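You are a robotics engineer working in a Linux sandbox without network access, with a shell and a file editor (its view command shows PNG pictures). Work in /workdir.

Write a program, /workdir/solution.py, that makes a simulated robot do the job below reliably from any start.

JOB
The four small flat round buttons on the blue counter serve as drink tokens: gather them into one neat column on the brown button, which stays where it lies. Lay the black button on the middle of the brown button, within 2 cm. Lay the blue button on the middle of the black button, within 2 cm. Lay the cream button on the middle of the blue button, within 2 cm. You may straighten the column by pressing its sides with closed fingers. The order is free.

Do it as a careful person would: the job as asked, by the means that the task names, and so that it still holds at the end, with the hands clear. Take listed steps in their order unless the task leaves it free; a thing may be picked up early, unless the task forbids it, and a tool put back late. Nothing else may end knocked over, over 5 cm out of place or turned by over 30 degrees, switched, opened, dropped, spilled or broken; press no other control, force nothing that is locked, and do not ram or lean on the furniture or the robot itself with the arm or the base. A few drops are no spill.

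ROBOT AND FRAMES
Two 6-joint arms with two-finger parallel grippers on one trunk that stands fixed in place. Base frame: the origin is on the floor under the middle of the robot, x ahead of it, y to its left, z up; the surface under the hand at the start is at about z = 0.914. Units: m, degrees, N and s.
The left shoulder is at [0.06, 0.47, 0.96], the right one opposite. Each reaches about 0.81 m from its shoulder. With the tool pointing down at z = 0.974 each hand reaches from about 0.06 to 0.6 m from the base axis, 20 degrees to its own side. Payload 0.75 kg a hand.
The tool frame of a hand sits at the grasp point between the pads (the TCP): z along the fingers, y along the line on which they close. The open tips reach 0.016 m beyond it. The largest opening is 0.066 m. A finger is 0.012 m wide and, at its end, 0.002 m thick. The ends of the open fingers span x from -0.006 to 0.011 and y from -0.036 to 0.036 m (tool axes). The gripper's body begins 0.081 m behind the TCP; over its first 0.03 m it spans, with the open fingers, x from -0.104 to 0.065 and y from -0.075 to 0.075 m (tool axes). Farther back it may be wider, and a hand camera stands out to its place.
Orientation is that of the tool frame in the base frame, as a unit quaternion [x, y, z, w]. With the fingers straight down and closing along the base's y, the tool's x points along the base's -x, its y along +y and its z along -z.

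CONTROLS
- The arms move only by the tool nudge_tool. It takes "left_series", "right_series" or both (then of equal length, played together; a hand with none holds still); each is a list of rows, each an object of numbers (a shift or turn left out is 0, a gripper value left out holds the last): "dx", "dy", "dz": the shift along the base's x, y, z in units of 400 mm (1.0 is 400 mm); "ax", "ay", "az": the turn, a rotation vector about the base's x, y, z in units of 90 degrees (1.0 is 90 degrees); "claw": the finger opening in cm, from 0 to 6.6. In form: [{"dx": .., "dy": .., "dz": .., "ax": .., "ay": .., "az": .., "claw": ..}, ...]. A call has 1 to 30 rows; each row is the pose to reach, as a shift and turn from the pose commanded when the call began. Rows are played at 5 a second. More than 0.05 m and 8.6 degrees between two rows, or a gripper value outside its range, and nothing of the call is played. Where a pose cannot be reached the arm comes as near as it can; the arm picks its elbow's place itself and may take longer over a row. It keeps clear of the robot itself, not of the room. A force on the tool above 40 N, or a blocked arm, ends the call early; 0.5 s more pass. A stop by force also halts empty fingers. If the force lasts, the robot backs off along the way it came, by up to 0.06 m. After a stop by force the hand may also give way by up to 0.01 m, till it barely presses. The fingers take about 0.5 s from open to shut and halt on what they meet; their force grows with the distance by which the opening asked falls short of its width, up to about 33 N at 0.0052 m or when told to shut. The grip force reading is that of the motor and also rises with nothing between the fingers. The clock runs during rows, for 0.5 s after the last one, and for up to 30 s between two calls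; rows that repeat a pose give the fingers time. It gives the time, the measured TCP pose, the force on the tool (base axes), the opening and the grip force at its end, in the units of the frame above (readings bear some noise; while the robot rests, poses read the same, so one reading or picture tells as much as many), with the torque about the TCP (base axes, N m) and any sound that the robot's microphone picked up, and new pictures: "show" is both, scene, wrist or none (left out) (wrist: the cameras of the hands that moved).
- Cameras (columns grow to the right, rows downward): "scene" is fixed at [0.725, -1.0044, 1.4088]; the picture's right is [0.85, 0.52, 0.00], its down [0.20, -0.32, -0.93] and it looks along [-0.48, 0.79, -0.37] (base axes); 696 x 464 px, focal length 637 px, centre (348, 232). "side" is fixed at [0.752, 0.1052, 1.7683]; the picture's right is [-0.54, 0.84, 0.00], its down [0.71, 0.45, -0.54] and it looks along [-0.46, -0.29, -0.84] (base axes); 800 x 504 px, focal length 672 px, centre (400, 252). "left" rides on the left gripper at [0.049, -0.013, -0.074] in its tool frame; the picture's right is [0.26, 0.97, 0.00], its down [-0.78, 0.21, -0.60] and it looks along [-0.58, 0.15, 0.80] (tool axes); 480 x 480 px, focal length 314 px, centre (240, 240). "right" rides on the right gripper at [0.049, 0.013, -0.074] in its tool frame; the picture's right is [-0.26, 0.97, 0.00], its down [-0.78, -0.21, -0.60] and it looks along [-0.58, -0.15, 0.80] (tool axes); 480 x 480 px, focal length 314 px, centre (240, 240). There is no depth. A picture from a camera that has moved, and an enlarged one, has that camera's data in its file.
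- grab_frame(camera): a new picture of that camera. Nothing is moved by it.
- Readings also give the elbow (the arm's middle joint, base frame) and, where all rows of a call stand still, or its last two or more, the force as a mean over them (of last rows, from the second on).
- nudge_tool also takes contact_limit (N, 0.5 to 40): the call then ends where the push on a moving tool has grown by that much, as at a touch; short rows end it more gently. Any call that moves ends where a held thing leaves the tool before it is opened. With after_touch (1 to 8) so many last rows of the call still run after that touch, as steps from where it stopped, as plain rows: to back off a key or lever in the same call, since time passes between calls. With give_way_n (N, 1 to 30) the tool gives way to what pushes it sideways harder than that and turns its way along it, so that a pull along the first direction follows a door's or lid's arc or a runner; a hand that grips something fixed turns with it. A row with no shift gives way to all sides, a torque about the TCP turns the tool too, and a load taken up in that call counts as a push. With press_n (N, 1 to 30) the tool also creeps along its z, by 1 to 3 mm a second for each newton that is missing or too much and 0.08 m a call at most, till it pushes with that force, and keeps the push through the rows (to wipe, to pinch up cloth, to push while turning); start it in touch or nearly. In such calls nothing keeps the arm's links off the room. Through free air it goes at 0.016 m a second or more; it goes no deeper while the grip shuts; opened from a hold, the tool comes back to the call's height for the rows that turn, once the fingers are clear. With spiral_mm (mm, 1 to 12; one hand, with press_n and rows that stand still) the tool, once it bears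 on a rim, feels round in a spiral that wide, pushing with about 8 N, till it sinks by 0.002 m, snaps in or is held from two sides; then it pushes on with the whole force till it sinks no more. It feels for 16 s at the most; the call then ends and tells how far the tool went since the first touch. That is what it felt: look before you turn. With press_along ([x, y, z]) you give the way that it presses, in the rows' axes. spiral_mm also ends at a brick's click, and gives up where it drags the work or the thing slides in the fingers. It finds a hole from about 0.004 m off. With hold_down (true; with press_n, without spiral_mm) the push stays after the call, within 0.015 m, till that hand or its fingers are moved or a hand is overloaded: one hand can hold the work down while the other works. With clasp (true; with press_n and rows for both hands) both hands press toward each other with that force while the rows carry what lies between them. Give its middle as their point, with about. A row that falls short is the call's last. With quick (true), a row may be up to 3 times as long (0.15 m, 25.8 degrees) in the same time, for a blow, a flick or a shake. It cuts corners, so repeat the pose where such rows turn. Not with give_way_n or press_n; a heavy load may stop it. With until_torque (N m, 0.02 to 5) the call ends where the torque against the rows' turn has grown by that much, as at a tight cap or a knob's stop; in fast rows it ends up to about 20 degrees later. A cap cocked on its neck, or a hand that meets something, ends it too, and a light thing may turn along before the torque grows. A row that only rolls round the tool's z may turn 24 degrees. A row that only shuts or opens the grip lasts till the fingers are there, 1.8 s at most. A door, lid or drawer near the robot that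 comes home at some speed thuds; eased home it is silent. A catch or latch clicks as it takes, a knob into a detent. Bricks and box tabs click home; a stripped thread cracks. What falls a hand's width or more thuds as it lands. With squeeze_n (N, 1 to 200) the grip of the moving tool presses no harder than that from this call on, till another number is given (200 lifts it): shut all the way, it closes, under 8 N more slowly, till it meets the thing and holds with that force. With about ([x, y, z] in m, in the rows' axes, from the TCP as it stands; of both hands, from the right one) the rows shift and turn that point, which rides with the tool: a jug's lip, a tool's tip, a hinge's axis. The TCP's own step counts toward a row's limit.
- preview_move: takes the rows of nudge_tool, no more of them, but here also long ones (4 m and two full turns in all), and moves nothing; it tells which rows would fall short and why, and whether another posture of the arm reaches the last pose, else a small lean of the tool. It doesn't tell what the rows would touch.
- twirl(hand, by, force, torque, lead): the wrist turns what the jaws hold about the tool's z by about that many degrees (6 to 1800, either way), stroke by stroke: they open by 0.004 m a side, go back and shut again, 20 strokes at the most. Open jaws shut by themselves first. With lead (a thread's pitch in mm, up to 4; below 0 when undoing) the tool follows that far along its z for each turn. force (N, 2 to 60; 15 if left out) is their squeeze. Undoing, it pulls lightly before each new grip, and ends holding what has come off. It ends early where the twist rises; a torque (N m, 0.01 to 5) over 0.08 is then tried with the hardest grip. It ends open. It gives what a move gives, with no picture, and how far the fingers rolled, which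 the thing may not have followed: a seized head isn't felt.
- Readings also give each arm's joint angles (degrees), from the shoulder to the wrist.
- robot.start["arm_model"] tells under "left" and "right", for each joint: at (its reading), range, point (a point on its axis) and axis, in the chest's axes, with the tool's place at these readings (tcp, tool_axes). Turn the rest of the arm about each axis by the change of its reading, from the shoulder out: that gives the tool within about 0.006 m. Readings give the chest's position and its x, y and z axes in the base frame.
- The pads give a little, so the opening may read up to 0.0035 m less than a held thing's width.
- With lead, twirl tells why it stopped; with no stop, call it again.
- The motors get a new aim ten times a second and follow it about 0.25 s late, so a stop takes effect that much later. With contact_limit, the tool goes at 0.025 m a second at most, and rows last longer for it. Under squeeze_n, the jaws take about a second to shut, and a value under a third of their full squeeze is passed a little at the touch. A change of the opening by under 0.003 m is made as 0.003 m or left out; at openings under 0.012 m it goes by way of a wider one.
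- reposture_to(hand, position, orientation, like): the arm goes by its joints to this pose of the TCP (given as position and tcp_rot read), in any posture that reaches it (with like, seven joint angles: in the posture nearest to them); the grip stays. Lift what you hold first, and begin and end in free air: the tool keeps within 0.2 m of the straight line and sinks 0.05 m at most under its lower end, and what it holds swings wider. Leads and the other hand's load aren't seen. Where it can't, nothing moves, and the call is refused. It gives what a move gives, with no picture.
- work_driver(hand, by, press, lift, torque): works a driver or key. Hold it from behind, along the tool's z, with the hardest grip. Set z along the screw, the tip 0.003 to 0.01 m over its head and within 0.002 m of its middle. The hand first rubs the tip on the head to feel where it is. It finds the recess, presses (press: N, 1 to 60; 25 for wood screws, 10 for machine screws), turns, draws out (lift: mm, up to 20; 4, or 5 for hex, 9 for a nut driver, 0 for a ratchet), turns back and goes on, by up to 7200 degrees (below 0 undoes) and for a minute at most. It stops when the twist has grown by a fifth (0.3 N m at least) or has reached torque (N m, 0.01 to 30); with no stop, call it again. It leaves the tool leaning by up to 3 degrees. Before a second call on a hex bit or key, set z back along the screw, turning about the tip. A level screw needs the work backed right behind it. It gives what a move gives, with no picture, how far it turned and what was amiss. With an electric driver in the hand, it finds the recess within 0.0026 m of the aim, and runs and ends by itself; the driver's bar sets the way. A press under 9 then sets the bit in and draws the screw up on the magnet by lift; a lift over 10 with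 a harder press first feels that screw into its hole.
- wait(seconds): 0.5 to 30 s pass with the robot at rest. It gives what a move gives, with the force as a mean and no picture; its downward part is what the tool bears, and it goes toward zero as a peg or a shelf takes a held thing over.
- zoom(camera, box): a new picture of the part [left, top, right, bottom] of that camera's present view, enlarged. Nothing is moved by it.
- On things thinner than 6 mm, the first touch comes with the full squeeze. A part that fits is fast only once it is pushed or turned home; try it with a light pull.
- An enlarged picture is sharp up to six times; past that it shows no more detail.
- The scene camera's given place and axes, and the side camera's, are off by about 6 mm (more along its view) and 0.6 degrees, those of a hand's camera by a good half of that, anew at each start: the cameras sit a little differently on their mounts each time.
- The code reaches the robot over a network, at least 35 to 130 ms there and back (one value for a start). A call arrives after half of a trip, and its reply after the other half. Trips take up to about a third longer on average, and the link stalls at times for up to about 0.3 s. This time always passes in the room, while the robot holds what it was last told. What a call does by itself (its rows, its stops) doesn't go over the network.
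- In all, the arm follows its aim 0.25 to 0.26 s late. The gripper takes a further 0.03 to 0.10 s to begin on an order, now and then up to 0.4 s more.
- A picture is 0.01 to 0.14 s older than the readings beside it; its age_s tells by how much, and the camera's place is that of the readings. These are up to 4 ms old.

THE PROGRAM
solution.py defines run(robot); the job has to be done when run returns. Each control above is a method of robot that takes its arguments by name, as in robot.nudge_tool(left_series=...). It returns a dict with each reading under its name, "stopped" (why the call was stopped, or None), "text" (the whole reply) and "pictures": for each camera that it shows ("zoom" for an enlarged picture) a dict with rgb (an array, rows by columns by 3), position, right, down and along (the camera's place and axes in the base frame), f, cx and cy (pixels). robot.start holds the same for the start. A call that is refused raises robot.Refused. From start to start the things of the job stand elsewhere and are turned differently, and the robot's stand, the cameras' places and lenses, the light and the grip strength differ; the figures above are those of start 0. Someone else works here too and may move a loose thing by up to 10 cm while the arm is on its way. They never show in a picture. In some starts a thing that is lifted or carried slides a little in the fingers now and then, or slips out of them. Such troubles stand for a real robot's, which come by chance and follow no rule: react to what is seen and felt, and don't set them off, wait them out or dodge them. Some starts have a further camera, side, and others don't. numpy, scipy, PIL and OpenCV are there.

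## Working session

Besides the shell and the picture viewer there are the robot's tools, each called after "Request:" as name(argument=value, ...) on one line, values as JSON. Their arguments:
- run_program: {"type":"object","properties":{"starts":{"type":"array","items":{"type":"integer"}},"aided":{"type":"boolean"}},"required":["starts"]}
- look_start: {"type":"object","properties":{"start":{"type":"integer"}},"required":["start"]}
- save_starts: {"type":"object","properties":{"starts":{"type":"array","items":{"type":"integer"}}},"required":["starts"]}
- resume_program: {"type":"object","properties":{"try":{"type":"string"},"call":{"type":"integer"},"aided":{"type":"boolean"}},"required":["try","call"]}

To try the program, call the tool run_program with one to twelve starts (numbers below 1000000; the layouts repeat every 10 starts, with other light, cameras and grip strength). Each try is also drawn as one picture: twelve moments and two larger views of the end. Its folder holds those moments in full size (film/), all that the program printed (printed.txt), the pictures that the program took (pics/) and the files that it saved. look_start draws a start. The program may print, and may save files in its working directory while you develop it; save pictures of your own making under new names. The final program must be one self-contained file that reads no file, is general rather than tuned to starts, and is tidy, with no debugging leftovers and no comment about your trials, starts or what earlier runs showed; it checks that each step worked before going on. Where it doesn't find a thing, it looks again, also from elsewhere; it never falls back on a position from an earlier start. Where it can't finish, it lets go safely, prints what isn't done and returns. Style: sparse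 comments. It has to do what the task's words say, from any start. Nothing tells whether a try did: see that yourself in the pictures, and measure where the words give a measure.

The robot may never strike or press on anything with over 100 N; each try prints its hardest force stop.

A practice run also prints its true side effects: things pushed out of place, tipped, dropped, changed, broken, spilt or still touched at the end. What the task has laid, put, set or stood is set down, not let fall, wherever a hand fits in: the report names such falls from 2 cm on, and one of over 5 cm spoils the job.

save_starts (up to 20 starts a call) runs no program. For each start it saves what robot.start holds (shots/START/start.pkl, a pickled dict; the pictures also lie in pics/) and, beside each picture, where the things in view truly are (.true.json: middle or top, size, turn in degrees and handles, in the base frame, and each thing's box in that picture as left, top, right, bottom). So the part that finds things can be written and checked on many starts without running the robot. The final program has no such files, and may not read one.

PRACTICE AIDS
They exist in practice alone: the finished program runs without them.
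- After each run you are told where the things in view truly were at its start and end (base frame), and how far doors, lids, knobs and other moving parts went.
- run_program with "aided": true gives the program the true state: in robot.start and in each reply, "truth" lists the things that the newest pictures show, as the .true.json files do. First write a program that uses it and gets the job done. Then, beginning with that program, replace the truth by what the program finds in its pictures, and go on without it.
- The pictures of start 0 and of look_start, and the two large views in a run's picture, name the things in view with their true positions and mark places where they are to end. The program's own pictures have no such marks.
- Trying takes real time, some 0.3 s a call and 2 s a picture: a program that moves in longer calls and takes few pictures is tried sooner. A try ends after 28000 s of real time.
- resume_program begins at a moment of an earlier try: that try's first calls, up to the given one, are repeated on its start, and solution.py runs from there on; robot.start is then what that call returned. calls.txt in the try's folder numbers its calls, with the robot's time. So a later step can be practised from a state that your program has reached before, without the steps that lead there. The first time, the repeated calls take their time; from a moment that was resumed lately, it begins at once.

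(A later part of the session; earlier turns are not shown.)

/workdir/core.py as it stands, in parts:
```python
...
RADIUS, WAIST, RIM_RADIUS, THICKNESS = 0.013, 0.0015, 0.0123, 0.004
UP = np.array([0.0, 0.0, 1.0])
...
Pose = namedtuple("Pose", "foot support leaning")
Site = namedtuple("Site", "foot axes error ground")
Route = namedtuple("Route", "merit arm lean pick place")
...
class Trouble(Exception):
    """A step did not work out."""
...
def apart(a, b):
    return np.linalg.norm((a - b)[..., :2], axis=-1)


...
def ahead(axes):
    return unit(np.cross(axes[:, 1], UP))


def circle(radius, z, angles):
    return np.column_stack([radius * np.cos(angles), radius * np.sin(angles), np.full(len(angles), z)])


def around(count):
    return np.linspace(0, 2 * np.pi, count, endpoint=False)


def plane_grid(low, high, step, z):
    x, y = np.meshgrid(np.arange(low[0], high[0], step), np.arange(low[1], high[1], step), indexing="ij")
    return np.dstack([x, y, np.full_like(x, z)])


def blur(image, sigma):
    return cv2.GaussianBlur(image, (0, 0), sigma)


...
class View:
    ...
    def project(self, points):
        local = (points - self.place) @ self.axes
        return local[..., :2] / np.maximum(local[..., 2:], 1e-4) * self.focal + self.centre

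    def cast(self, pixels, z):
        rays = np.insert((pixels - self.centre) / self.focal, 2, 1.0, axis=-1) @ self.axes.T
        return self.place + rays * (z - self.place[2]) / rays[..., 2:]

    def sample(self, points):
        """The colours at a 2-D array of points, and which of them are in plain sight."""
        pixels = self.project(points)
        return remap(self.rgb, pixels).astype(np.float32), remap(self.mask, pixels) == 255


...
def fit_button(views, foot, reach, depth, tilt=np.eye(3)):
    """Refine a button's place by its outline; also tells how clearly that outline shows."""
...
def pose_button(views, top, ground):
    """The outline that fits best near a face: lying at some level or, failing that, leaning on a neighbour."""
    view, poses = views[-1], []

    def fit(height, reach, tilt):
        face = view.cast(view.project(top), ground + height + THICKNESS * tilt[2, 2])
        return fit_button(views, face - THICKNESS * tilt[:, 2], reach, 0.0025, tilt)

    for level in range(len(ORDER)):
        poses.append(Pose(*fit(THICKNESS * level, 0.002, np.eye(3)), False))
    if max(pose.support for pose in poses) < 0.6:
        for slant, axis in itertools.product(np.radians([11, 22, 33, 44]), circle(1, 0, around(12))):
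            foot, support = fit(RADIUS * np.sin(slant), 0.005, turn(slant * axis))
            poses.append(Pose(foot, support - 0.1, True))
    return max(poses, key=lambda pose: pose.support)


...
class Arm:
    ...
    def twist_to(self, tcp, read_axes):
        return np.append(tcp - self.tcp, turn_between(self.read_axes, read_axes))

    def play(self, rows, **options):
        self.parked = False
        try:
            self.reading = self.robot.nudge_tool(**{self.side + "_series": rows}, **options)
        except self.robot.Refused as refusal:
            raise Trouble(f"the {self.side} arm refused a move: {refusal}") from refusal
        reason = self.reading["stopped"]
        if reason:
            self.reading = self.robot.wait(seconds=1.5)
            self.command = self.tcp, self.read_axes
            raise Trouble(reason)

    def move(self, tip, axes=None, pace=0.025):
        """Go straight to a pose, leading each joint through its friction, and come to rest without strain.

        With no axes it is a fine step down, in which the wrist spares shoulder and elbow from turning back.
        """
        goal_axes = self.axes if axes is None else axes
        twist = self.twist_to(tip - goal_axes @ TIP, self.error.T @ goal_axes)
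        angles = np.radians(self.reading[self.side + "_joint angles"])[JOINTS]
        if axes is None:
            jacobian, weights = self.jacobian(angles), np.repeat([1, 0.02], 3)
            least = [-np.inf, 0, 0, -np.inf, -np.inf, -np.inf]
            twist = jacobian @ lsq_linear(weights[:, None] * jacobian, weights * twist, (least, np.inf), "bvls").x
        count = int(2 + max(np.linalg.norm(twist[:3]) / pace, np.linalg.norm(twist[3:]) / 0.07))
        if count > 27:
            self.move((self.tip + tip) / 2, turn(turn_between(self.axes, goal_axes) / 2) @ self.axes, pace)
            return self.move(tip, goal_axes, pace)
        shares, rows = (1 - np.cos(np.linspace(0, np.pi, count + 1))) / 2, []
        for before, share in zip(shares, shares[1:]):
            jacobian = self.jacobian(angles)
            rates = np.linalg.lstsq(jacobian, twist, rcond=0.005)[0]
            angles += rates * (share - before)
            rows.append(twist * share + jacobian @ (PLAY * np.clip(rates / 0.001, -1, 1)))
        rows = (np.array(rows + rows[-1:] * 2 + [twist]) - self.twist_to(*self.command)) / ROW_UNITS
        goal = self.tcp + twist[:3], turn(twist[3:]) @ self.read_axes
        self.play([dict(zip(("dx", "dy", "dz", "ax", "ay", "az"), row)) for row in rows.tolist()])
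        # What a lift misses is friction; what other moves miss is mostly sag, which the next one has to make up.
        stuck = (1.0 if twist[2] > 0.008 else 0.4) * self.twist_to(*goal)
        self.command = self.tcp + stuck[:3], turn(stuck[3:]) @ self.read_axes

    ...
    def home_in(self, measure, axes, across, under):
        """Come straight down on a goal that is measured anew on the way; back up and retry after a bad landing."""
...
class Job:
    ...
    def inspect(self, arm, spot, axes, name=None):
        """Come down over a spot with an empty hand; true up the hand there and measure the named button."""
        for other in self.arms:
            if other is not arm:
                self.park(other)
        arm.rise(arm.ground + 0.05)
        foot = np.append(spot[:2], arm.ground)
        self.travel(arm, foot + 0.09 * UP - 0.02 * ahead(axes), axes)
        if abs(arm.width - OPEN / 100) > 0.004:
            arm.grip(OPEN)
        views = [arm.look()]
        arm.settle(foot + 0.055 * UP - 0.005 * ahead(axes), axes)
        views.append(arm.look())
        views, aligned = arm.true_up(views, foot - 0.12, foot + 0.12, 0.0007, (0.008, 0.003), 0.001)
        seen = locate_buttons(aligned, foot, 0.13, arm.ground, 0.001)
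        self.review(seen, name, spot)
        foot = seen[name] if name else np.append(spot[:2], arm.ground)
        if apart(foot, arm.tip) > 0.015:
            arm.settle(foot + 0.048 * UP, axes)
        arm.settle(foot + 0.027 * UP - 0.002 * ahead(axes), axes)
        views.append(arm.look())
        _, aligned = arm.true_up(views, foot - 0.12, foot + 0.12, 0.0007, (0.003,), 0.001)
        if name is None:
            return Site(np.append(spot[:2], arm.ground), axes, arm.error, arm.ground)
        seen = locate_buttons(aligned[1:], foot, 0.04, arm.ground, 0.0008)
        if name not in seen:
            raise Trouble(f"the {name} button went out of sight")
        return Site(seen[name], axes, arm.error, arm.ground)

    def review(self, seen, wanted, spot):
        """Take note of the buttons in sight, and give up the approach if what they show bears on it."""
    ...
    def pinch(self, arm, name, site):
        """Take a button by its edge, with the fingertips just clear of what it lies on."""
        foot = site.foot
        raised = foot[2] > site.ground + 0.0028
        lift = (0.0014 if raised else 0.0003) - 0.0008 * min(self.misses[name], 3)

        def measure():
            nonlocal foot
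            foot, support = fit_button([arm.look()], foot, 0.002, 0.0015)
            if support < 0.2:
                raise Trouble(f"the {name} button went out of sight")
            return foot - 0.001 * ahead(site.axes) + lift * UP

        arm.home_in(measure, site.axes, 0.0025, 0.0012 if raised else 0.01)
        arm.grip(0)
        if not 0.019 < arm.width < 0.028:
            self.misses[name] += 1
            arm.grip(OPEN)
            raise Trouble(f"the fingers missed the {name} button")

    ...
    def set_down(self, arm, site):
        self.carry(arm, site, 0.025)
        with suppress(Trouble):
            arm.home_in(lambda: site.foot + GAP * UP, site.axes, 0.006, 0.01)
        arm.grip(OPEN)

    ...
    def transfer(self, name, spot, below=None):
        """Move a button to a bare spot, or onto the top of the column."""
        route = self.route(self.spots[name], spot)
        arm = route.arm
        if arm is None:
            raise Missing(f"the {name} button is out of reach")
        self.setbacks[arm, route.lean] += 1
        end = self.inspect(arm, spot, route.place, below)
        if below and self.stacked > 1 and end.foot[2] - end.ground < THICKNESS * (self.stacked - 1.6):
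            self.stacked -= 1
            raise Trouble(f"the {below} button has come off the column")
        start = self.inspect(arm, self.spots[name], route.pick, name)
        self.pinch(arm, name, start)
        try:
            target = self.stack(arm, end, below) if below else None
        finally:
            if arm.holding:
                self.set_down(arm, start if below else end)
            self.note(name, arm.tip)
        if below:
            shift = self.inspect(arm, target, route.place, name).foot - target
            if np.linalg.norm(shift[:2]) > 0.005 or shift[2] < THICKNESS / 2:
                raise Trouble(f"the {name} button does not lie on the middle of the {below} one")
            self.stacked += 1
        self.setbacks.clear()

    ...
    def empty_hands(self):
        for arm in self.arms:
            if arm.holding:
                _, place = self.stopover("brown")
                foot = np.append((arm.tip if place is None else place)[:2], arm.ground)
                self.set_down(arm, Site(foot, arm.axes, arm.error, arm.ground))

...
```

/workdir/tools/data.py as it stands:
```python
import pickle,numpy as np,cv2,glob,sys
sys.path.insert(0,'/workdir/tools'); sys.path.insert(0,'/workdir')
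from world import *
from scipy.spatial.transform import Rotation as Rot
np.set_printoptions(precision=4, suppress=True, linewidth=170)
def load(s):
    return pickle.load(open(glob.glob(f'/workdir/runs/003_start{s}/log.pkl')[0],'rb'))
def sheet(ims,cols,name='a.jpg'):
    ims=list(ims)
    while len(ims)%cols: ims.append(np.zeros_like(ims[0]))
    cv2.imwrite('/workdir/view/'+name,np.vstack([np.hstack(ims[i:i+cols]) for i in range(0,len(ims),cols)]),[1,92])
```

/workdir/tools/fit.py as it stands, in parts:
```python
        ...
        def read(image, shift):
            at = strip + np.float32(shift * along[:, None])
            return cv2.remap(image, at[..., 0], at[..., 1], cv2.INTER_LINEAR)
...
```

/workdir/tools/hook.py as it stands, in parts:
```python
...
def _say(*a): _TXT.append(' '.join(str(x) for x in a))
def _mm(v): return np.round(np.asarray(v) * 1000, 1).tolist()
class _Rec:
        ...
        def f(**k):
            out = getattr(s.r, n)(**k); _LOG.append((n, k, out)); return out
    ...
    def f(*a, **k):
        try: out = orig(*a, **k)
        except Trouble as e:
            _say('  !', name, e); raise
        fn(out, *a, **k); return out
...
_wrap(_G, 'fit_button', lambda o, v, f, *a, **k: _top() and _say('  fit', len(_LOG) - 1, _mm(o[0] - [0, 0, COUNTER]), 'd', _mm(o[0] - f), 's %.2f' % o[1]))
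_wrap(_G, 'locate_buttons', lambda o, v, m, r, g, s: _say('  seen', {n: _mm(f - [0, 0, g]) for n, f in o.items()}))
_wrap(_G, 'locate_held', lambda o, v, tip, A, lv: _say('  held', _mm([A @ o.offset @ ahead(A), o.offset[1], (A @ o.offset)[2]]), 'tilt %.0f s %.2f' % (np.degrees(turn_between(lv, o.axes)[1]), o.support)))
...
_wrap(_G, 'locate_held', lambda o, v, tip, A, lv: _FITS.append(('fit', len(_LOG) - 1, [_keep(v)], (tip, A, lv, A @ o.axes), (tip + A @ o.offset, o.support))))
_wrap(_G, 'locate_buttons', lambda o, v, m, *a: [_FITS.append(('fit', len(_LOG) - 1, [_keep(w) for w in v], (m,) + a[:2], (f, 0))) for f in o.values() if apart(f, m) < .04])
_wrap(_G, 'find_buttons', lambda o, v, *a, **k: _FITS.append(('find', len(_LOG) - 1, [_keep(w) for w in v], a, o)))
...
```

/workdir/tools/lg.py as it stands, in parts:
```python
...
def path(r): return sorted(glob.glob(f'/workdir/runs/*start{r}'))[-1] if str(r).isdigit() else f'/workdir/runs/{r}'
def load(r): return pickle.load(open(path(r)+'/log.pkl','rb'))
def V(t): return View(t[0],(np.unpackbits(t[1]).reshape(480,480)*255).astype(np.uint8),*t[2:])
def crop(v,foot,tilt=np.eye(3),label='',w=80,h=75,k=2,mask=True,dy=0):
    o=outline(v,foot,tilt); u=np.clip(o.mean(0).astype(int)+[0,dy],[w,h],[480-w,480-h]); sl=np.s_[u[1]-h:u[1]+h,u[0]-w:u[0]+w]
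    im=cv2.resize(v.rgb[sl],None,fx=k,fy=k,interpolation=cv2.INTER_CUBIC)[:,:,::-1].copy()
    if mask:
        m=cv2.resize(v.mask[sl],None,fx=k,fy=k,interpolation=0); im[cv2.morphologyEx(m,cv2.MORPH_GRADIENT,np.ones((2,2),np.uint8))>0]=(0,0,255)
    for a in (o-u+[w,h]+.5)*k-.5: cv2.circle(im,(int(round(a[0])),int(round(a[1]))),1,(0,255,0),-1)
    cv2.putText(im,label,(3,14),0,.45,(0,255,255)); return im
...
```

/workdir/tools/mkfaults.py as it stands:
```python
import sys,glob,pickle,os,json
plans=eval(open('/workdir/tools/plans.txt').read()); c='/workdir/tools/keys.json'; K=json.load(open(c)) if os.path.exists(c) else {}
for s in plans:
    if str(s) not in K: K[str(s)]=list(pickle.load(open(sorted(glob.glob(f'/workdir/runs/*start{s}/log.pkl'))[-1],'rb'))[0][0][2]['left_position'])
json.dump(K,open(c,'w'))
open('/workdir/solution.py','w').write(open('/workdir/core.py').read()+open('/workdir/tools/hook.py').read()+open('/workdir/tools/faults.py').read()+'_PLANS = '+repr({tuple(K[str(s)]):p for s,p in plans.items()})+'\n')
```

```bash
cd /workdir && python3 - <<'E'
s=open('core.py').read()
def rep(a,b):
    global s
    assert s.count(a)==1,(s.count(a),a); s=s.replace(a,b)
rep("for pose in poses) < 0.6:","for pose in poses) < 0.75:")
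rep("support - 0.1, True","support - 0.12, True")
rep('"foot axes error ground"','"foot leaning axes error ground"')
rep('''        except self.robot.Refused as refusal:
''','''        except self.robot.Refused as refusal:
            self.command = self.tcp, self.read_axes
''')
rep('''        stuck = (1.0 if twist[2] > 0.008 else 0.4) * self.twist_to(*goal)
''','''        # A wide miss means that the pose was out of reach and has not been commanded at all.
        miss = self.twist_to(*goal)
        stuck = miss * (0.0 if np.linalg.norm(miss[:3]) > 0.02 else 1.0 if twist[2] > 0.008 else 0.4)
''')
rep('''        foot = seen[name] if name else np.append(spot[:2], arm.ground)
''','''        foot = seen[name].foot if name else np.append(spot[:2], arm.ground)
''')
rep('''        self.review(seen, name, spot)
''','''        self.review({each: pose.foot for each, pose in seen.items()}, name, spot)
''')
rep("return Site(np.append(spot[:2], arm.ground), axes, arm.error, arm.ground)","return Site(np.append(spot[:2], arm.ground), False, axes, arm.error, arm.ground)")
rep("return Site(seen[name], axes, arm.error, arm.ground)","return Site(seen[name].foot, seen[name].leaning, axes, arm.error, arm.ground)")
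rep("self.set_down(arm, Site(foot, arm.axes, arm.error, arm.ground))","self.set_down(arm, Site(foot, False, arm.axes, arm.error, arm.ground))")
rep('''        arm.home_in(measure, site.axes, 0.0025, 0.0012 if raised else 0.01)
''','''        if site.leaning:
            goal = foot - 0.0025 * ahead(site.axes) + (lift - min(0.005, foot[2] - site.ground)) * UP
            arm.home_in(lambda: goal, site.axes, 0.0025, 0.01)
        else:
            arm.home_in(measure, site.axes, 0.0025, 0.0012 if raised else 0.01)
''')
rep('''        if below and self.stacked > 1 and end.foot[2] - end.ground < THICKNESS * (self.stacked - 1.6):
''','''        if below and self.stacked > 1 and (end.leaning or end.foot[2] < end.ground + THICKNESS * (self.stacked - 1.6)):
''')
rep('''        self.pinch(arm, name, start)
''','''        if below and start.leaning:
            self.in_the_way = name
            raise Trouble(f"the {name} button has to be laid flat first")
        self.pinch(arm, name, start)
''')
open('core.py','w').write(s)
h=open('tools/hook.py').read()
h=h.replace("_say('  seen', {n: _mm(f - [0, 0, g]) for n, f in o.items()})","_say('  seen', {n: _mm(f.foot - [0, 0, g]) + ['L' if f.leaning else '', round(float(f.support), 2)] for n, f in o.items()})")
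h=h.replace("(f, 0))) for f in o.values() if apart(f, m) < .04]","(f.foot, 0))) for f in o.values() if apart(f.foot, m) < .04]")
open('tools/hook.py','w').write(h)
E
cat > tools/plans.txt <<'E'
{40: dict(black=[('off',0,17)], blue=[('off',16,0)], cream=[('drop',-12,8)]),
 41: dict(black=[('drop',12,8,'blue')], blue=[('off',0,-15)], cream=[('off',-15,0)]),
 48: dict(black=[('drop',-14,6)], blue=[('drop',5,13)], cream=[('off',15,0)])}
E
python3 tools/mkfaults.py
```

```text
(no output)
```

Request:
run_program(starts=[40,41,48])

```text
start 40: the program ran to its end; ended at 797 s after 381 calls; force stops 0; side effects: none; picture: runs/011_start40/film.png
truly, at the start (base frame, m): coat button middle [0.445, -0.058, 0.916], turned 11.0 degrees; coat button middle [0.339, -0.034, 0.916], turned -119.0 degrees; coat button middle [0.426, 0.152, 0.916], turned -105.0 degrees; coat button middle [0.476, 0.028, 0.916], turned -112.0 degrees; cup of popcorn kernels middle [0.4, -0.79, 0.949], turned 90.0 degrees; snack bowl middle [0.39, -0.6, 0.94], turned 90.0 degrees; big popcorn bowl middle [0.462, -0.98, 0.974], turned 90.0 degrees; slow cooker heat dial middle [0.503, 0.33, 0.966], turned to 210.0 degrees (shut 210.0, open 0.0); tea towel middle [0.391, 0.38, 0.917], its own corners [[0.485, 0.518, 0.915], [0.48, 0.519, 0.917], [0.48, 0.509, 0.918], [0.483, 0.508, 0.919]], 27% lying open; small measuring beaker middle [0.4, -0.38, 0.952], turned 90.0 degrees; egg middle [0.67, -0.651, 0.948], turned -161.0 degrees; egg middle [0.703, -0.657, 0.981], turned -42.0 degrees; egg middle [0.702, -0.68, 0.949], turned 89.0 degrees; cereal bowl middle [0.7, -0.65, 0.948], turned 90.0 degrees; egg middle [0.701, -0.618, 0.954], turned -33.0 degrees;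 egg cooker start button middle [0.533, -0.388, 0.936], slid to -0.0 (shut 0.0, open 0.002)
truly, at the end (base frame, m): coat button middle [0.338, -0.035, 0.92], turned 8.0 degrees; coat button middle [0.339, -0.034, 0.916], turned -119.0 degrees; coat button middle [0.338, -0.035, 0.924], turned -125.0 degrees; coat button middle [0.341, -0.038, 0.928], turned 141.0 degrees; small measuring beaker middle [0.4, -0.38, 0.952], turned 90.0 degrees; tea towel middle [0.391, 0.38, 0.917], its own corners [[0.485, 0.518, 0.915], [0.48, 0.519, 0.917], [0.48, 0.509, 0.918], [0.483, 0.508, 0.919]], 27% lying open; snack bowl middle [0.39, -0.6, 0.94], turned 90.0 degrees; egg middle [0.4, -0.24, 0.939], turned 90.0 degrees; slow cooker heat dial middle [0.503, 0.33, 0.966], turned to 210.0 degrees (shut 210.0, open 0.0); egg dish middle [0.4, -0.24, 0.925], turned 90.0 degrees; egg cooker start button middle [0.533, -0.388, 0.936], slid to -0.0 (shut 0.0, open 0.002); egg cooker lid middle [0.618, -0.4, 1.045], turned to -0.0 degrees (shut 0.0, open 100.0); slow cooker lid middle [0.633, 0.33, 1.119], turned -90.0 degrees; egg cooker middle [0.626, -0.4, 0.956], turned -90.0 degrees; slow cooker middle [0.633, 0.33, 1.004], turned -90.0 degrees; cup of popcorn kernels middle [0.4, -0.79, 0.949], turned 90.0 degrees
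truly, parts that move: slow cooker heat dial turns from 210 (shut) to 0 (open) degrees: 210 at the start, 210 to 210 on the way, 210 at the end; egg cooker start button slides from 0 (shut) to 2 (open) mm: -0 at the start, -0 to -0 on the way, -0 at the end; egg cooker lid turns from 0 (shut) to 100 (open) degrees: -0 at the start, -0 to -0 on the way, -0 at the end; soda maker sealing collar slides from 0 (shut) to 8 (open) mm: 0 at the start, 0 to 0 on the way, 0 at the end; soda maker gas button slides from 0 (shut) to 11 (open) mm: -0 at the start, -0 to -0 on the way, -0 at the end; canning drawer slides from 0 (shut) to 400 (open) mm: 0 at the start, 0 to 0 on the way, 0 at the end; linen top drawer slides from 0 (shut) to 400 (open) mm: -0 at the start, -0 to -0 on the way, -0 at the end
Looking again: the black button does not lie on the middle of the brown one.
Looking again: the black button is in the way.
Looking again: the blue button does not lie on the middle of the black one.
Looking again: the blue button is in the way.
Looking again: fake slip.
Looking again: the hand did not line up.
Done: the black, blue and cream buttons stand on the brown one.
calls 382 cpu 260

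start 41: the program ran to its end; ended at 781 s after 393 calls; force stops 0; side effects: none; picture: runs/011_start41/film.png
truly, at the start (base frame, m): coat button middle [0.422, -0.067, 0.916], turned 115.0 degrees; coat button middle [0.328, 0.046, 0.916], turned -85.0 degrees; coat button middle [0.406, 0.182, 0.916], turned 112.0 degrees; coat button middle [0.482, 0.074, 0.916], turned -122.0 degrees; egg middle [0.4, -0.24, 0.939], turned 90.0 degrees; egg dish middle [0.4, -0.24, 0.925], turned 90.0 degrees; slow cooker heat dial middle [0.503, 0.33, 0.966], turned to 210.0 degrees (shut 210.0, open 0.0); tea towel middle [0.391, 0.38, 0.917], its own corners [[0.486, 0.518, 0.915], [0.48, 0.519, 0.917], [0.48, 0.509, 0.918], [0.483, 0.507, 0.919]], 27% lying open; small measuring beaker middle [0.4, -0.38, 0.952], turned 90.0 degrees; soda flask middle [0.625, -0.1, 1.063], turned 90.0 degrees; soda maker sealing collar middle [0.613, -0.1, 1.208], slid to 0.0 (shut 0.0, open 0.008); slow cooker lid middle [0.633, 0.33, 1.119], turned -90.0 degrees; slow cooker middle [0.633, 0.33, 1.004], turned -90.0 degrees; canning drawer middle [0.513, -0.172, 0.76], slid to 0.0 (shut 0.0, open 0.4); linen top drawer middle [0.513, 0.311, 0.76], slid to -0.0 (shut 0.0, open 0.4); egg cooker start button middle [0.533, -0.388, 0.936], slid to -0.0 (shut 0.0, open 0.002)
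truly, at the end (base frame, m): coat button middle [0.329, 0.046, 0.92], turned 108.0 degrees; coat button middle [0.328, 0.046, 0.916], turned -85.0 degrees; coat button middle [0.33, 0.044, 0.924], turned 120.0 degrees; coat button middle [0.33, 0.044, 0.928], turned -138.0 degrees; small measuring beaker middle [0.4, -0.38, 0.952], turned 90.0 degrees; tea towel middle [0.391, 0.38, 0.917], its own corners [[0.486, 0.518, 0.915], [0.48, 0.519, 0.917], [0.48, 0.509, 0.918], [0.483, 0.507, 0.919]], 27% lying open; snack bowl middle [0.39, -0.6, 0.94], turned 90.0 degrees; egg middle [0.4, -0.24, 0.939], turned 90.0 degrees; slow cooker heat dial middle [0.503, 0.33, 0.966], turned to 210.0 degrees (shut 210.0, open 0.0); egg dish middle [0.4, -0.24, 0.925], turned 90.0 degrees; egg cooker start button middle [0.533, -0.388, 0.936], slid to -0.0 (shut 0.0, open 0.002); egg cooker lid middle [0.618, -0.4, 1.045], turned to -0.0 degrees (shut 0.0, open 100.0); slow cooker lid middle [0.633, 0.33, 1.119], turned -90.0 degrees; egg cooker middle [0.626, -0.4, 0.956], turned -90.0 degrees; slow cooker middle [0.633, 0.33, 1.004], turned -90.0 degrees; cup of popcorn kernels middle [0.4, -0.79, 0.949], turned 90.0 degrees
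truly, parts that move: slow cooker heat dial turns from 210 (shut) to 0 (open) degrees: 210 at the start, 210 to 210 on the way, 210 at the end; soda maker sealing collar slides from 0 (shut) to 8 (open) mm: 0 at the start, 0 to 0 on the way, 0 at the end; canning drawer slides from 0 (shut) to 400 (open) mm: 0 at the start, 0 to 0 on the way, 0 at the end; linen top drawer slides from 0 (shut) to 400 (open) mm: -0 at the start, -0 to -0 on the way, -0 at the end; egg cooker start button slides from 0 (shut) to 2 (open) mm: -0 at the start, -0 to -0 on the way, -0 at the end; egg cooker lid turns from 0 (shut) to 100 (open) degrees: -0 at the start, -0 to -0 on the way, -0 at the end
Looking again: fake slip.
Looking again: the blue button does not lie on the middle of the black one.
Looking again: the blue button is in the way.
Looking again: the blue button does not lie on the middle of the black one.
Looking again: the blue button is in the way.
Looking again: the cream button is not where it was.
Done: the black, blue and cream buttons stand on the brown one.
calls 394 cpu 241

start 48: the program ran to its end; ended at 1964 s after 1004 calls; force stops 17, the hardest at 51 N; side effects: none; picture: runs/011_start48/film.png
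truly, at the start (base frame, m): coat button middle [0.427, 0.002, 0.916], turned 14.0 degrees; coat button middle [0.38, 0.178, 0.916], turned 52.0 degrees; coat button middle [0.479, 0.197, 0.916], turned 118.0 degrees; coat button middle [0.516, 0.103, 0.916], turned 36.0 degrees; cup of popcorn kernels middle [0.4, -0.69, 0.949], turned 90.0 degrees; snack bowl middle [0.39, -0.5, 0.94], turned 90.0 degrees; big popcorn bowl middle [0.462, -0.88, 0.974], turned 90.0 degrees; slow cooker heat dial middle [0.503, 0.43, 0.966], turned to 210.0 degrees (shut 210.0, open 0.0); tea towel middle [0.391, 0.48, 0.917], its own corners [[0.486, 0.618, 0.915], [0.48, 0.619, 0.917], [0.48, 0.609, 0.918], [0.483, 0.607, 0.919]], 27% lying open; egg middle [0.669, -0.551, 0.948], turned -161.0 degrees; popcorn popper switch middle [0.594, -0.872, 0.944], slid to 0.0 (shut 0.0, open 0.016); tub drawer middle [0.513, -0.555, 0.76], slid to 0.0 (shut 0.0, open 0.4); egg middle [0.703, -0.557, 0.981], turned -42.0 degrees; egg middle [0.702, -0.58, 0.949], turned 89.0 degrees; cereal bowl middle [0.7, -0.55, 0.948], turned 90.0 degrees; slow cooker lid middle [0.633, 0.43, 1.119], turned -90.0 degrees
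truly, at the end (base frame, m): coat button middle [0.38, 0.175, 0.92], turned 0.0 degrees; coat button middle [0.38, 0.175, 0.916], turned 54.0 degrees; coat button middle [0.411, 0.038, 0.916], turned 62.0 degrees; coat button middle [0.516, 0.103, 0.916], turned 36.0 degrees; snack bowl middle [0.39, -0.5, 0.94], turned 90.0 degrees; tea towel middle [0.391, 0.48, 0.917], its own corners [[0.486, 0.618, 0.915], [0.48, 0.619, 0.917], [0.48, 0.609, 0.918], [0.483, 0.607, 0.919]], 27% lying open; small measuring beaker middle [0.4, -0.28, 0.952], turned 90.0 degrees; slow cooker heat dial middle [0.503, 0.43, 0.966], turned to 210.0 degrees (shut 210.0, open 0.0); cup of popcorn kernels middle [0.4, -0.69, 0.949], turned 90.0 degrees; egg cooker start button middle [0.533, -0.288, 0.936], slid to -0.0 (shut 0.0, open 0.002); slow cooker lid middle [0.633, 0.43, 1.119], turned -90.0 degrees; egg middle [0.4, -0.14, 0.939], turned 90.0 degrees; egg cooker lid middle [0.618, -0.3, 1.045], turned to -0.0 degrees (shut 0.0, open 100.0); egg dish middle [0.4, -0.14, 0.925], turned 90.0 degrees; slow cooker middle [0.633, 0.43, 1.004], turned -90.0 degrees; egg cooker middle [0.626, -0.3, 0.956], turned -90.0 degrees
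truly, parts that move: slow cooker heat dial turns from 210 (shut) to 0 (open) degrees: 210 at the start, 210 to 210 on the way, 210 at the end; popcorn popper switch slides from 0 (shut) to 16 (open) mm: 0 at the start, 0 to 0 on the way, 0 at the end; tub drawer slides from 0 (shut) to 400 (open) mm: 0 at the start, 0 to 0 on the way, 0 at the end; popcorn popper hood turns from 0 (shut) to 100 (open) degrees: -0 at the start, -0 to -0 on the way, -0 at the end; egg cooker start button slides from 0 (shut) to 2 (open) mm: -0 at the start, -0 to -0 on the way, -0 at the end; egg cooker lid turns from 0 (shut) to 100 (open) degrees: -0 at the start, -0 to -0 on the way, -0 at the end; soda maker sealing collar slides from 0 (shut) to 8 (open) mm: 0 at the start, 0 to 0 on the way, 0 at the end; soda maker gas button slides from 0 (shut) to 11 (open) mm: -0 at the start, -0 to -0 on the way, -0 at the end
the measured one.
Looking again: stopped in row 4 (left hand): the force on the tool passed its limit at 43 N (the readings are from after the stop); the commanded pose is now the measured one.
Looking again: stopped in row 6 (left hand): the force on the tool passed its limit at 48 N (the readings are from after the stop); the commanded pose is now the measured one.
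Looking again: the fingers missed the blue button.
Looking again: stopped in row 5 (left hand): the force on the tool passed its limit at 45 N (the readings are from after the stop); the commanded pose is now the measured one.
Looking again: stopped in row 3 (left hand): the force on the tool passed its limit at 51 N (the readings are from after the stop); the commanded pose is now the measured one.
Looking again: stopped in row 5 (left hand): the force on the tool passed its limit at 44 N (the readings are from after the stop); the commanded pose is now the measured one.
Looking again: stopped in row 4 (left hand): the force on the tool passed its limit at 45 N (the readings are from after the stop); the commanded pose is now the measured one.
Looking again: stopped in row 4 (left hand): the force on the tool passed its limit at 48 N (the readings are from after the stop); the commanded pose is now the measured one.
Looking again: stopped in row 3 (left hand): the held thing left the tool; the commanded pose is now the measured one.
Looking again: stopped in row 4 (left hand): the force on the tool passed its limit at 44 N (the readings are from after the stop); the commanded pose is now the measured one.
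Looking again: the blue button does not lie on the middle of the black one.
Looking again: the blue button is in the way.
Looking again: stopped in row 4 (left hand): the force on the tool passed its limit at 43 N (the readings are from after the stop); the commanded pose is now the measured one.
Looking again: stopped in row 4 (left hand): the force on the tool passed its limit at 48 N (the readings are from after the stop); the commanded pose is now the measured one.
Looking again: stopped in row 4 (left hand): the force on the tool passed its limit at 51 N (the readings are from after the stop); the commanded pose is now the measured one.
Looking again: stopped in row 5 (left hand): the force on the tool passed its limit at 47 N (the readings are from after the stop); the commanded pose is now the measured one.
Not done: these buttons are not on the column: blue, cream
calls 1005 cpu 757
```

```bash
cd /workdir; grep -E '^TRANS|^FAULT|! move|! pinch|! home|! stack' runs/011_start48/trace.txt | cut -c1-75 | head -24; grep -B22 -m1 'force on the tool' runs/011_start48/trace.txt | grep -vE 'found' | cut -c1-140
```

```text
TRANSFER black to brown [374.4,171.9]
FAULT ('drop',-14,6)
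  ! move stopped in row 18 (left hand): the held thing left the tool; the c
TRANSFER black to brown [382.6,181.5]
TRANSFER black to brown [380.7,180.2]
TRANSFER blue to black [379.0,181.6]
FAULT ('drop',5,13)
TRANSFER blue to black [379.1,181.6]
TRANSFER blue to black [380.6,178.1]
  ! move stopped in row 3 (left hand): the held thing left the tool; the co
TRANSFER blue to black [379.4,180.7]
  ! move stopped in row 5 (left hand): the force on the tool passed its lim
TRANSFER blue to black [380.5,182.4]
TRANSFER blue to black [379.8,182.8]
TRANSFER blue to black [379.1,180.8]
  ! move stopped in row 4 (left hand): the force on the tool passed its lim
TRANSFER blue to black [378.8,182.9]
  ! move stopped in row 4 (left hand): the force on the tool passed its lim
TRANSFER blue to black [380.4,182.7]
  ! move stopped in row 5 (left hand): the force on the tool passed its lim
TRANSFER blue to black [376.8,182.8]
  ! move stopped in row 4 (left hand): the force on the tool passed its lim
TRANSFER blue to black [379.6,183.0]
  ! move stopped in row 4 (left hand): the force on the tool passed its lim
214 t468 l to [419.7,201.7,11.2] err [-1.4,0.8,-1.0] [0.1,0.1,0.1] F [1.0,0.3,-1.8] w 0.0416
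  fit 215 [420.7,198.2,-5.5] d [1.1,-2.5,-2.2] s 0.47
216 t470 l to [420.8,199.2,1.5] err [-0.5,-0.9,0.4]  F [4.1,-2.8,1.0] w 0.0416
  fit 217 [420.3,198.6,-4.6] d [-0.4,0.4,0.8] s 0.36
218 t472 l to [420.4,199.6,-3.5] err [-0.2,-0.7,4.0]  F [10.1,-4.9,8.0] w 0.0421
  fit 219 [420.3,198.4,-4.5] d [0.1,-0.2,0.2] s 0.38
220 t474 l to [420.4,199.4,-3.3] err [-0.1,-0.4,3.8]  F [0.6,1.6,6.7] w 0.0425
  fit 221 [420.3,198.0,-4.8] d [0.0,-0.4,-0.3] s 0.38
222 t476 l to [420.5,199.0,-3.6] err [-0.0,0.0,4.2]  F [-6.0,5.0,6.8] w 0.0425
  fit 223 [420.2,198.4,-4.7] d [-0.1,0.4,0.1] s 0.38
224 t477 l to [420.4,199.4,-3.5] err [0.4,-0.4,4.1]  F [3.6,1.1,13.5] w 0.0428
  fit 225 [420.3,198.4,-4.5] d [0.0,0.0,0.2] s 0.39
226 t479 l to [420.4,199.4,-3.3] err [0.5,-0.4,4.0]  F [-3.6,4.5,14.8] w 0.043
  fit 227 [420.3,198.9,-4.4] d [0.0,0.5,0.1] s 0.38
228 t481 l to [420.4,199.8,-3.2] err [0.4,-1.1,4.0]  F [2.9,1.7,17.5] w 0.043
  fit 229 [420.0,198.2,-4.5] d [-0.3,-0.6,-0.1] s 0.38
230 t483 l to [420.1,199.2,-3.3] err [0.8,-0.3,4.4]  F [-5.0,5.9,18.1] w 0.043
  fit 231 [420.3,198.3,-4.5] d [0.3,0.1,0.0] s 0.37
232 t485 l to [420.4,199.3,-3.3] err [0.6,-0.4,4.3]  F [1.3,2.8,24.4] w 0.0434
  fit 233 [420.1,198.9,-4.0] d [-0.2,0.6,0.5] s 0.36
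234 t487 l to [420.2,199.9,-2.9] err [0.5,-0.8,3.9]  F [-1.6,4.1,23.7] w 0.0434
  fit 235 [420.2,197.6,-4.7] d [0.1,-1.3,-0.6] s 0.37
  ! move stopped in row 5 (left hand): the force on the tool passed its limit at 43 N (the readings are from after the stop); the commanded 
```

```bash
cd /workdir && python3 - <<'E'
import sys; sys.path.insert(0,'tools')
from lg import *
L,F=load('011_start48'); ims=[]; got=[]
for k,i,v,a,o in F:
    if k=='fit' and (150<i<220) and i not in got:
        got.append(i); ims.append(crop(V(v[-1]),o[0],a[3] if len(a)>3 else np.eye(3),label=f'{i} s{o[1]:.2f}',w=75,h=70,k=2,mask=False))
print(len(ims)); sheet(ims[-18:],6)
E
grep -E '^(1[5-9][0-9]|20[0-9]|21[0-4]) grip|seen|held|INSP|^  ! [a-z]* the' runs/011_start48/trace.txt | sed -n 28,52p | cut -c1-150
```

```text
22
  seen {'blue': [482.0,200.0,-0.6,'',0.93]}
INSPECTED left blue [482.0,200.0,-0.6] lean 20 yaw -18
150 grip 0 0.0 [393.3,186.5,37.6] F [6.5,-5.7,2.3]
153 grip 4.2 0.0419 [362.2,175.7,91.0] F [2.2,-0.9,-2.1]
  seen {'black': [380.6,178.1,9.9,'',1.1],'blue': [419.4,197.5,5.5,'',0.65]}
  seen {'black': [381.0,178.0,9.0,'',1.05],'blue': [419.1,198.1,4.9,'',0.65]}
INSPECTED left black [381.0,178.0,9.0] lean 15 yaw 18
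  seen {'blue': [420.0,199.0,6.7,'',0.73]}
  seen {'blue': [420.5,199.3,5.3,'',0.69]}
INSPECTED left blue [420.5,199.3,5.3] lean 15 yaw 20
172 grip 0 0.0 [420.0,199.9,5.4] F [-0.7,1.0,0.0]
173 grip 4.2 0.0419 [419.6,199.0,5.2] F [4.5,-3.7,1.3]
  seen {'black': [379.4,180.7,10.6,'',1.02],'blue': [418.6,200.3,5.6,'',0.83],'cream': [517.6,104.1,1.2,'',1.34]}
  seen {'black': [380.1,180.0,7.8,'',0.76],'blue': [424.1,199.9,0.1,'',0.72]}
INSPECTED left black [380.1,180.0,7.8] lean 20 yaw -27
  seen {'blue': [420.0,199.8,5.5,'',0.8]}
  seen {'blue': [420.3,199.9,4.7,'',0.82]}
INSPECTED left blue [420.3,199.9,4.7] lean 20 yaw 8
194 grip 0 0.0194 [418.7,200.7,3.4] F [0.1,-1.5,0.0]
  ! move stopped in row 3 (left hand): the held thing left the tool; the commanded pose is now the measured one
200 grip 4.2 0.0416 [383.4,199.9,87.5] F [0.5,0.1,-1.8]
  seen {'black': [379.6,182.7,8.5,'',0.88],'blue': [420.1,202.8,0.2,'',0.49],'cream': [514.2,106.4,0.2,'',0.93]}
  seen {'black': [379.1,181.9,7.5,'',0.69],'blue': [419.6,202.8,-0.3,'',0.41]}
INSPECTED left black [379.1,181.9,7.5] lean 25 yaw -102
  seen {'black': [380.5,182.4,7.7,'',0.83],'blue': [419.8,207.4,6.2,'',0.69],'cream': [514.5,105.2,-0.5,'',0.42]}
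```

View /workdir/view/a.jpg

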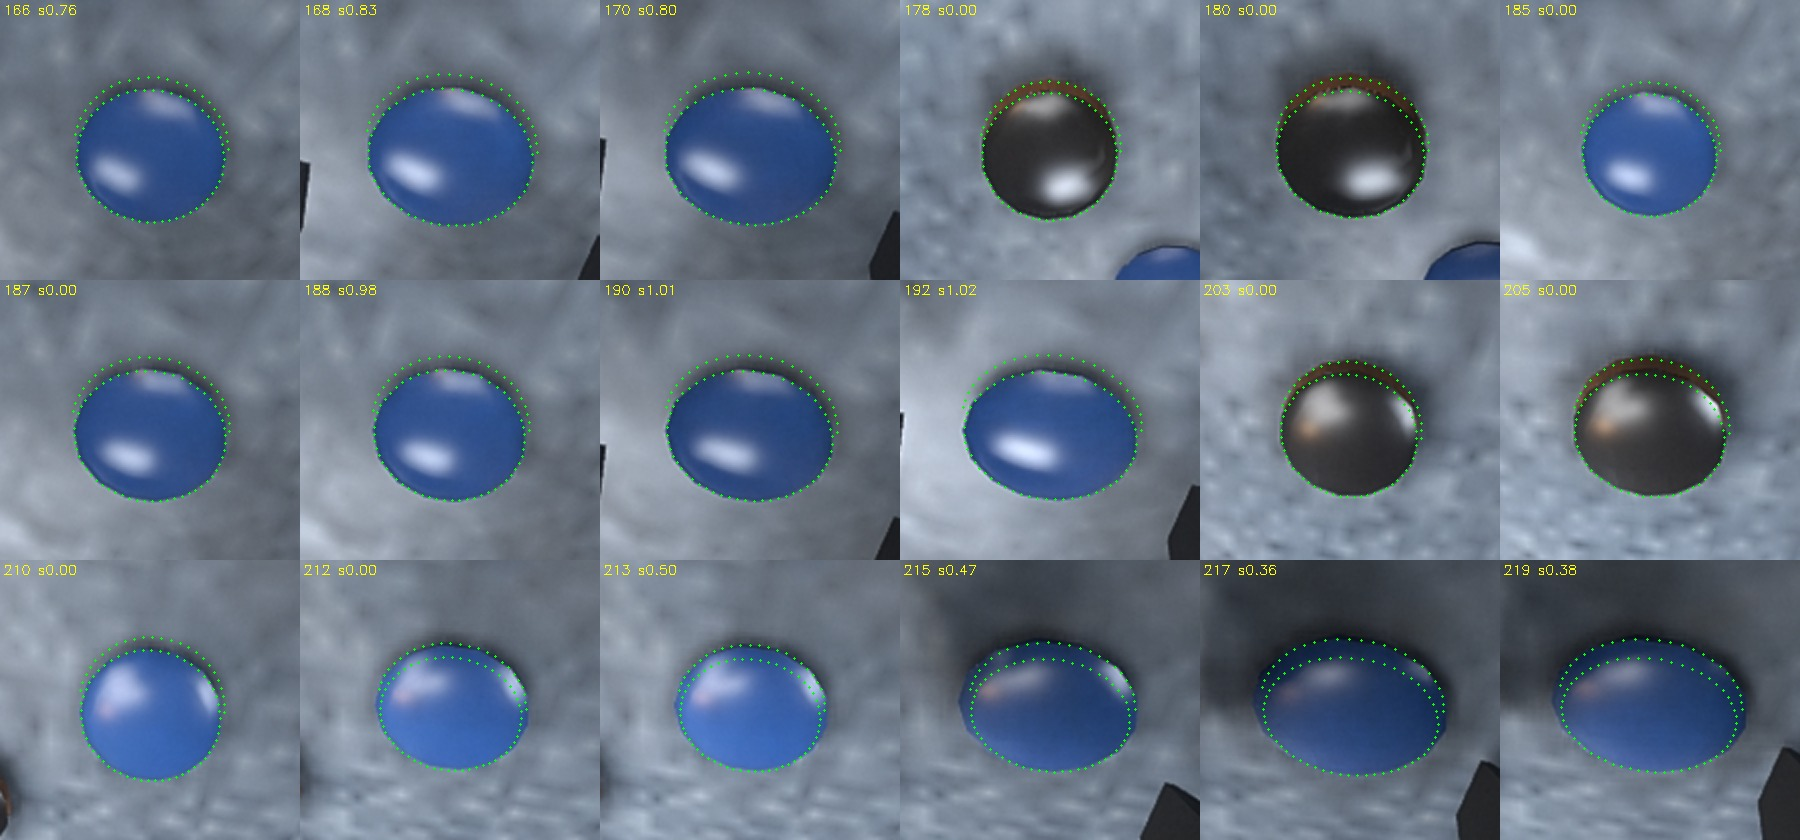

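```bash
cd /workdir
cat > tools/flip.py <<'E'
import sys,time; sys.path.insert(0,'/workdir/tools')
from lg import *
import core
up=core.outline
def shape(r,z,r2=None,z2=None):
    def o(view,foot,tilt,lag=0.):
        p=circle(r,z,around(56)+lag)
        return view.project(foot+p@tilt.T)
    return o
if __name__=='__main__':
    L,F=load('011_start48'); S=[]
    for k,i,v,a,o in F:
        if k=='find' and len(a[2])==4 and 150<i<700 and a[3]<.0009:
            mid=(a[0]+a[1])/2
            for n,(s,f) in o.items():
                if apart(f,mid)<.012 and n in('blue','black'): S.append(([V(w) for w in v],f,a[2][0]+(THICKNESS if n=='black' else 0),n))
    S=S[:24]; print(len(S))
    for r in (.0126,.0128,.013,.0132):
        core.outline=shape(r,.004); res=[]
        for vs,f,g,n in S:
            st=vs[-1].cast(vs[-1].project(f+THICKNESS*UP),g+.004)-THICKNESS*UP
            p,s=fit_button(vs,st,.002,.004); res.append((1000*(p[2]-g)+4,s,n=='black'))
        res=np.array(res); print(r,[(np.median(res[res[:,2]==b,0]).round(2),res[res[:,2]==b,0].std().round(2),res[res[:,2]==b,1].mean().round(2)) for b in(0,1)])
E
python3 tools/flip.py | sed 's/np.float64//g'
```

```text
24
0.0126 [((5.71), (0.83), (1.01)), ((6.12), (0.92), (1.18))]
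0.0128 [((4.54), (0.58), (1.12)), ((4.77), (0.65), (1.3))]
0.013 [((3.35), (0.36), (1.19)), ((3.42), (0.45), (1.39))]
0.0132 [((2.2), (0.23), (1.23)), ((2.08), (0.33), (1.43))]
```

```bash
cd /workdir && cat > tools/flip2.py <<'E'
import sys,time; sys.path.insert(0,'/workdir/tools')
from lg import *
import core, flip
def holes(vs,top):
    g=plane_grid(top-.009,top+.009,.00025,top[2]); rgb,seen=vs[-1].sample(g); y=np.sqrt(rgb.mean(2)+8)
    d=blur(y,4.5)-blur(y,2); ang=around(48); out=[]
    best=-9
    for dx in range(-4,5,2):
      for dy in range(-4,5,2):
        for r in (13,15,17):
            ring=ndimage.map_coordinates(d,[35.5+dx+r*np.cos(ang),35.5+dy+r*np.sin(ang)],order=1).reshape(4,12)
            best=max(best,np.sort(ring,0)[:2].mean(0).max())
    return best
rows=[]
for d in sys.argv[2:]:
    L,F=load(d)
    for k,i,v,a,o in F:
        if k=='find' and len(a[2])==4 and i<520:
            vs=[V(w) for w in v]; g=a[2][0]; mid=(a[0]+a[1])/2
            for n,(s,f) in o.items():
                if apart(f,mid)>.03: continue
                px=vs[-1].project(f+THICKNESS*UP); r=[]
                for core.outline in (flip.up,flip.shape(.013,.003)):
                    r.append(max((fit_button(vs,vs[-1].cast(px,g+THICKNESS*(l+1))-THICKNESS*UP,.002,.0025) for l in range(4)),key=lambda e:e[1]))
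                rows.append((d,i,n,a[3]<.0009,r[0][1],r[1][1],1000*(r[0][0][2]-g),1000*(r[1][0][2]-g),holes(vs,r[0][0]+THICKNESS*UP)))
pickle.dump(rows,open(sys.argv[1],'wb'))
E
(python3 tools/flip2.py /tmp/f1.pkl 011_start48 007_start32 007_start37 007_start39 008_start40 008_start41 008_start43 & python3 tools/flip2.py /tmp/f2.pkl 008_start48 009_start44 009_start45 009_start46 005_start31 005_start33 005_start35 005_start36 005_start38; wait); python3 - <<'E'
import pickle,numpy as np
R=pickle.load(open('/tmp/f1.pkl','rb'))+pickle.load(open('/tmp/f2.pkl','rb'))
for near in (False,True):
  for name in ('black','blue','brown','cream'):
    for fl in (0,1):
        m=[r for r in R if r[3]==near and r[2]==name and (r[0]=='011_start48' and ((name=='blue' and r[1]>150) or (name=='black' and r[1]>75)))==fl]
        if m:
            a=np.array([r[4:] for r in m]); print(near,name,'flipped' if fl else 'up',len(m),'diff',np.percentile(a[:,1]-a[:,0],[0,10,50,90,100]).round(2),'holes',np.percentile(a[:,4],[0,10,50,90,100]).round(2))
E
```

```text
False black up 54 diff [-0.06  0.05  0.22  0.41  0.61] holes [0.04 0.07 0.13 0.3  0.42]
False black flipped 16 diff [0.18 0.29 0.48 0.64 0.74] holes [0.04 0.04 0.06 0.08 0.11]
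False blue up 48 diff [-0.23 -0.08  0.09  0.25  0.41] holes [0.42 0.59 0.83 1.26 1.41]
False blue flipped 12 diff [0.46 0.46 0.5  0.54 0.58] holes [0.02 0.02 0.03 0.04 0.04]
False brown up 25 diff [-0.09 -0.07  0.04  0.14  0.24] holes [0.5  0.53 0.74 1.12 1.25]
False cream up 30 diff [-0.5  -0.21 -0.    0.38  0.52] holes [1.31 1.63 2.42 3.11 3.76]
True black up 53 diff [-0.21 -0.12  0.05  0.27  0.61] holes [0.05 0.06 0.14 0.31 0.42]
True black flipped 17 diff [0.37 0.4  0.65 0.73 0.8 ] holes [0.04 0.04 0.05 0.07 0.08]
True blue up 48 diff [-0.35 -0.26 -0.02  0.2   0.33] holes [0.44 0.6  0.71 1.03 1.18]
True blue flipped 12 diff [0.53 0.54 0.62 0.67 0.68] holes [0.02 0.02 0.03 0.03 0.04]
True brown up 25 diff [-0.28 -0.18 -0.05  0.11  0.23] holes [0.5  0.56 0.72 0.95 1.1 ]
True cream up 30 diff [-0.55 -0.37 -0.13  0.12  0.46] holes [1.55 1.63 2.34 2.96 3.19]
```

```bash
cd /workdir && python3 - <<'E'
import pickle,numpy as np
R=pickle.load(open('/tmp/f1.pkl','rb'))+pickle.load(open('/tmp/f2.pkl','rb'))
isfl=lambda r:(r[0]=='011_start48' and ((r[2]=='blue' and r[1]>150) or (r[2]=='black' and r[1]>75)))
for near in (False,True):
    a=np.array([r[4:] for r in R if r[3]==near and r[2]=='black' and not isfl(r)]); dz=a[:,3]-a[:,2]; d=a[:,1]-a[:,0]
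    print(near,'dz all',np.percentile(dz,[0,10,50,90,100]).round(1))
    m=(d>.25); print('  ',[(round(x,2),round(h,2),round(z0,1),round(z1,1)) for x,h,z0,z1 in zip(d[m].tolist(),a[m,4].tolist(),a[m,2].tolist(),a[m,3].tolist()) if h<.14])
a=np.array([r[4:] for r in R if isfl(r) and r[2]=='black']); print('flipped black z',np.percentile(a[:,3],[0,10,50,90,100]).round(1))
a=np.array([r[4:] for r in R if isfl(r) and r[2]=='blue']); print('flipped blue z',np.percentile(a[:,3],[0,10,50,90,100]).round(1))
E
```

```text
False dz all [-7.7 -6.1  1.6  2.4  2.9]
   [(0.29, 0.07, 1.5, 3.4), (0.42, 0.08, 4.9, 0.2), (0.55, 0.07, -1.1, 0.4), (0.36, 0.1, -0.8, 0.7), (0.41, 0.04, 3.0, 4.1), (0.25, 0.13, -1.2, 1.0), (0.28, 0.1, 3.7, 4.8), (0.36, 0.09, -0.6, 1.2), (0.51, 0.07, -0.3, 2.2), (0.61, 0.05, -0.0, 2.0), (0.25, 0.08, 4.2, 6.1), (0.28, 0.07, 2.7, 4.9), (0.6, 0.07, -0.2, 1.2)]
True dz all [-4.5 -3.3  1.4  2.   2.2]
   [(0.61, 0.07, 3.7, 0.5), (0.28, 0.08, -0.3, 1.2), (0.37, 0.06, 3.6, 4.9), (0.35, 0.12, -0.3, 1.6), (0.49, 0.09, -0.9, 0.6), (0.27, 0.05, 3.1, 4.5)]
flipped black z [0.2 0.9 4.3 4.8 9.4]
flipped blue z [-0.4 -0.   0.6  1.2  1.3]
```

```bash
cd /workdir && python3 - <<'E'
import pickle,numpy as np
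R=pickle.load(open('/tmp/f1.pkl','rb'))+pickle.load(open('/tmp/f2.pkl','rb'))
isfl=lambda r:(r[0]=='011_start48' and ((r[2]=='blue' and r[1]>150) or (r[2]=='black' and r[1]>75)))
print([(r[2],int(r[3]),round(float(r[5]-r[4]),2),round(float(r[4]),2),round(float(r[6]),1),round(float(r[7]),1)) for r in R if not isfl(r) and r[5]-r[4]>.3 and (r[2]!='black' or r[3] or r[7]<r[6])])
E
```

```text
[('black', 0, 0.42, 0.54, 4.9, 0.2), ('black', 1, 0.61, 0.41, 3.7, 0.5), ('blue', 1, 0.33, 0.93, -0.6, 0.9), ('black', 1, 0.37, 0.67, 3.6, 4.9), ('cream', 0, 0.52, 1.41, 12.3, 13.6), ('cream', 1, 0.46, 1.3, 12.2, 13.6), ('cream', 0, 0.39, 0.79, 15.8, 16.9), ('cream', 1, 0.34, 0.8, 15.2, 16.7), ('black', 1, 0.35, 1.05, -0.3, 1.6), ('blue', 0, 0.41, 0.84, 0.0, 2.3), ('black', 1, 0.49, 0.93, -0.9, 0.6), ('cream', 0, 0.38, 0.92, 13.3, 15.2), ('cream', 0, 0.52, 1.3, 12.5, 13.5), ('blue', 0, 0.31, 1.08, -0.5, 1.1)]
```

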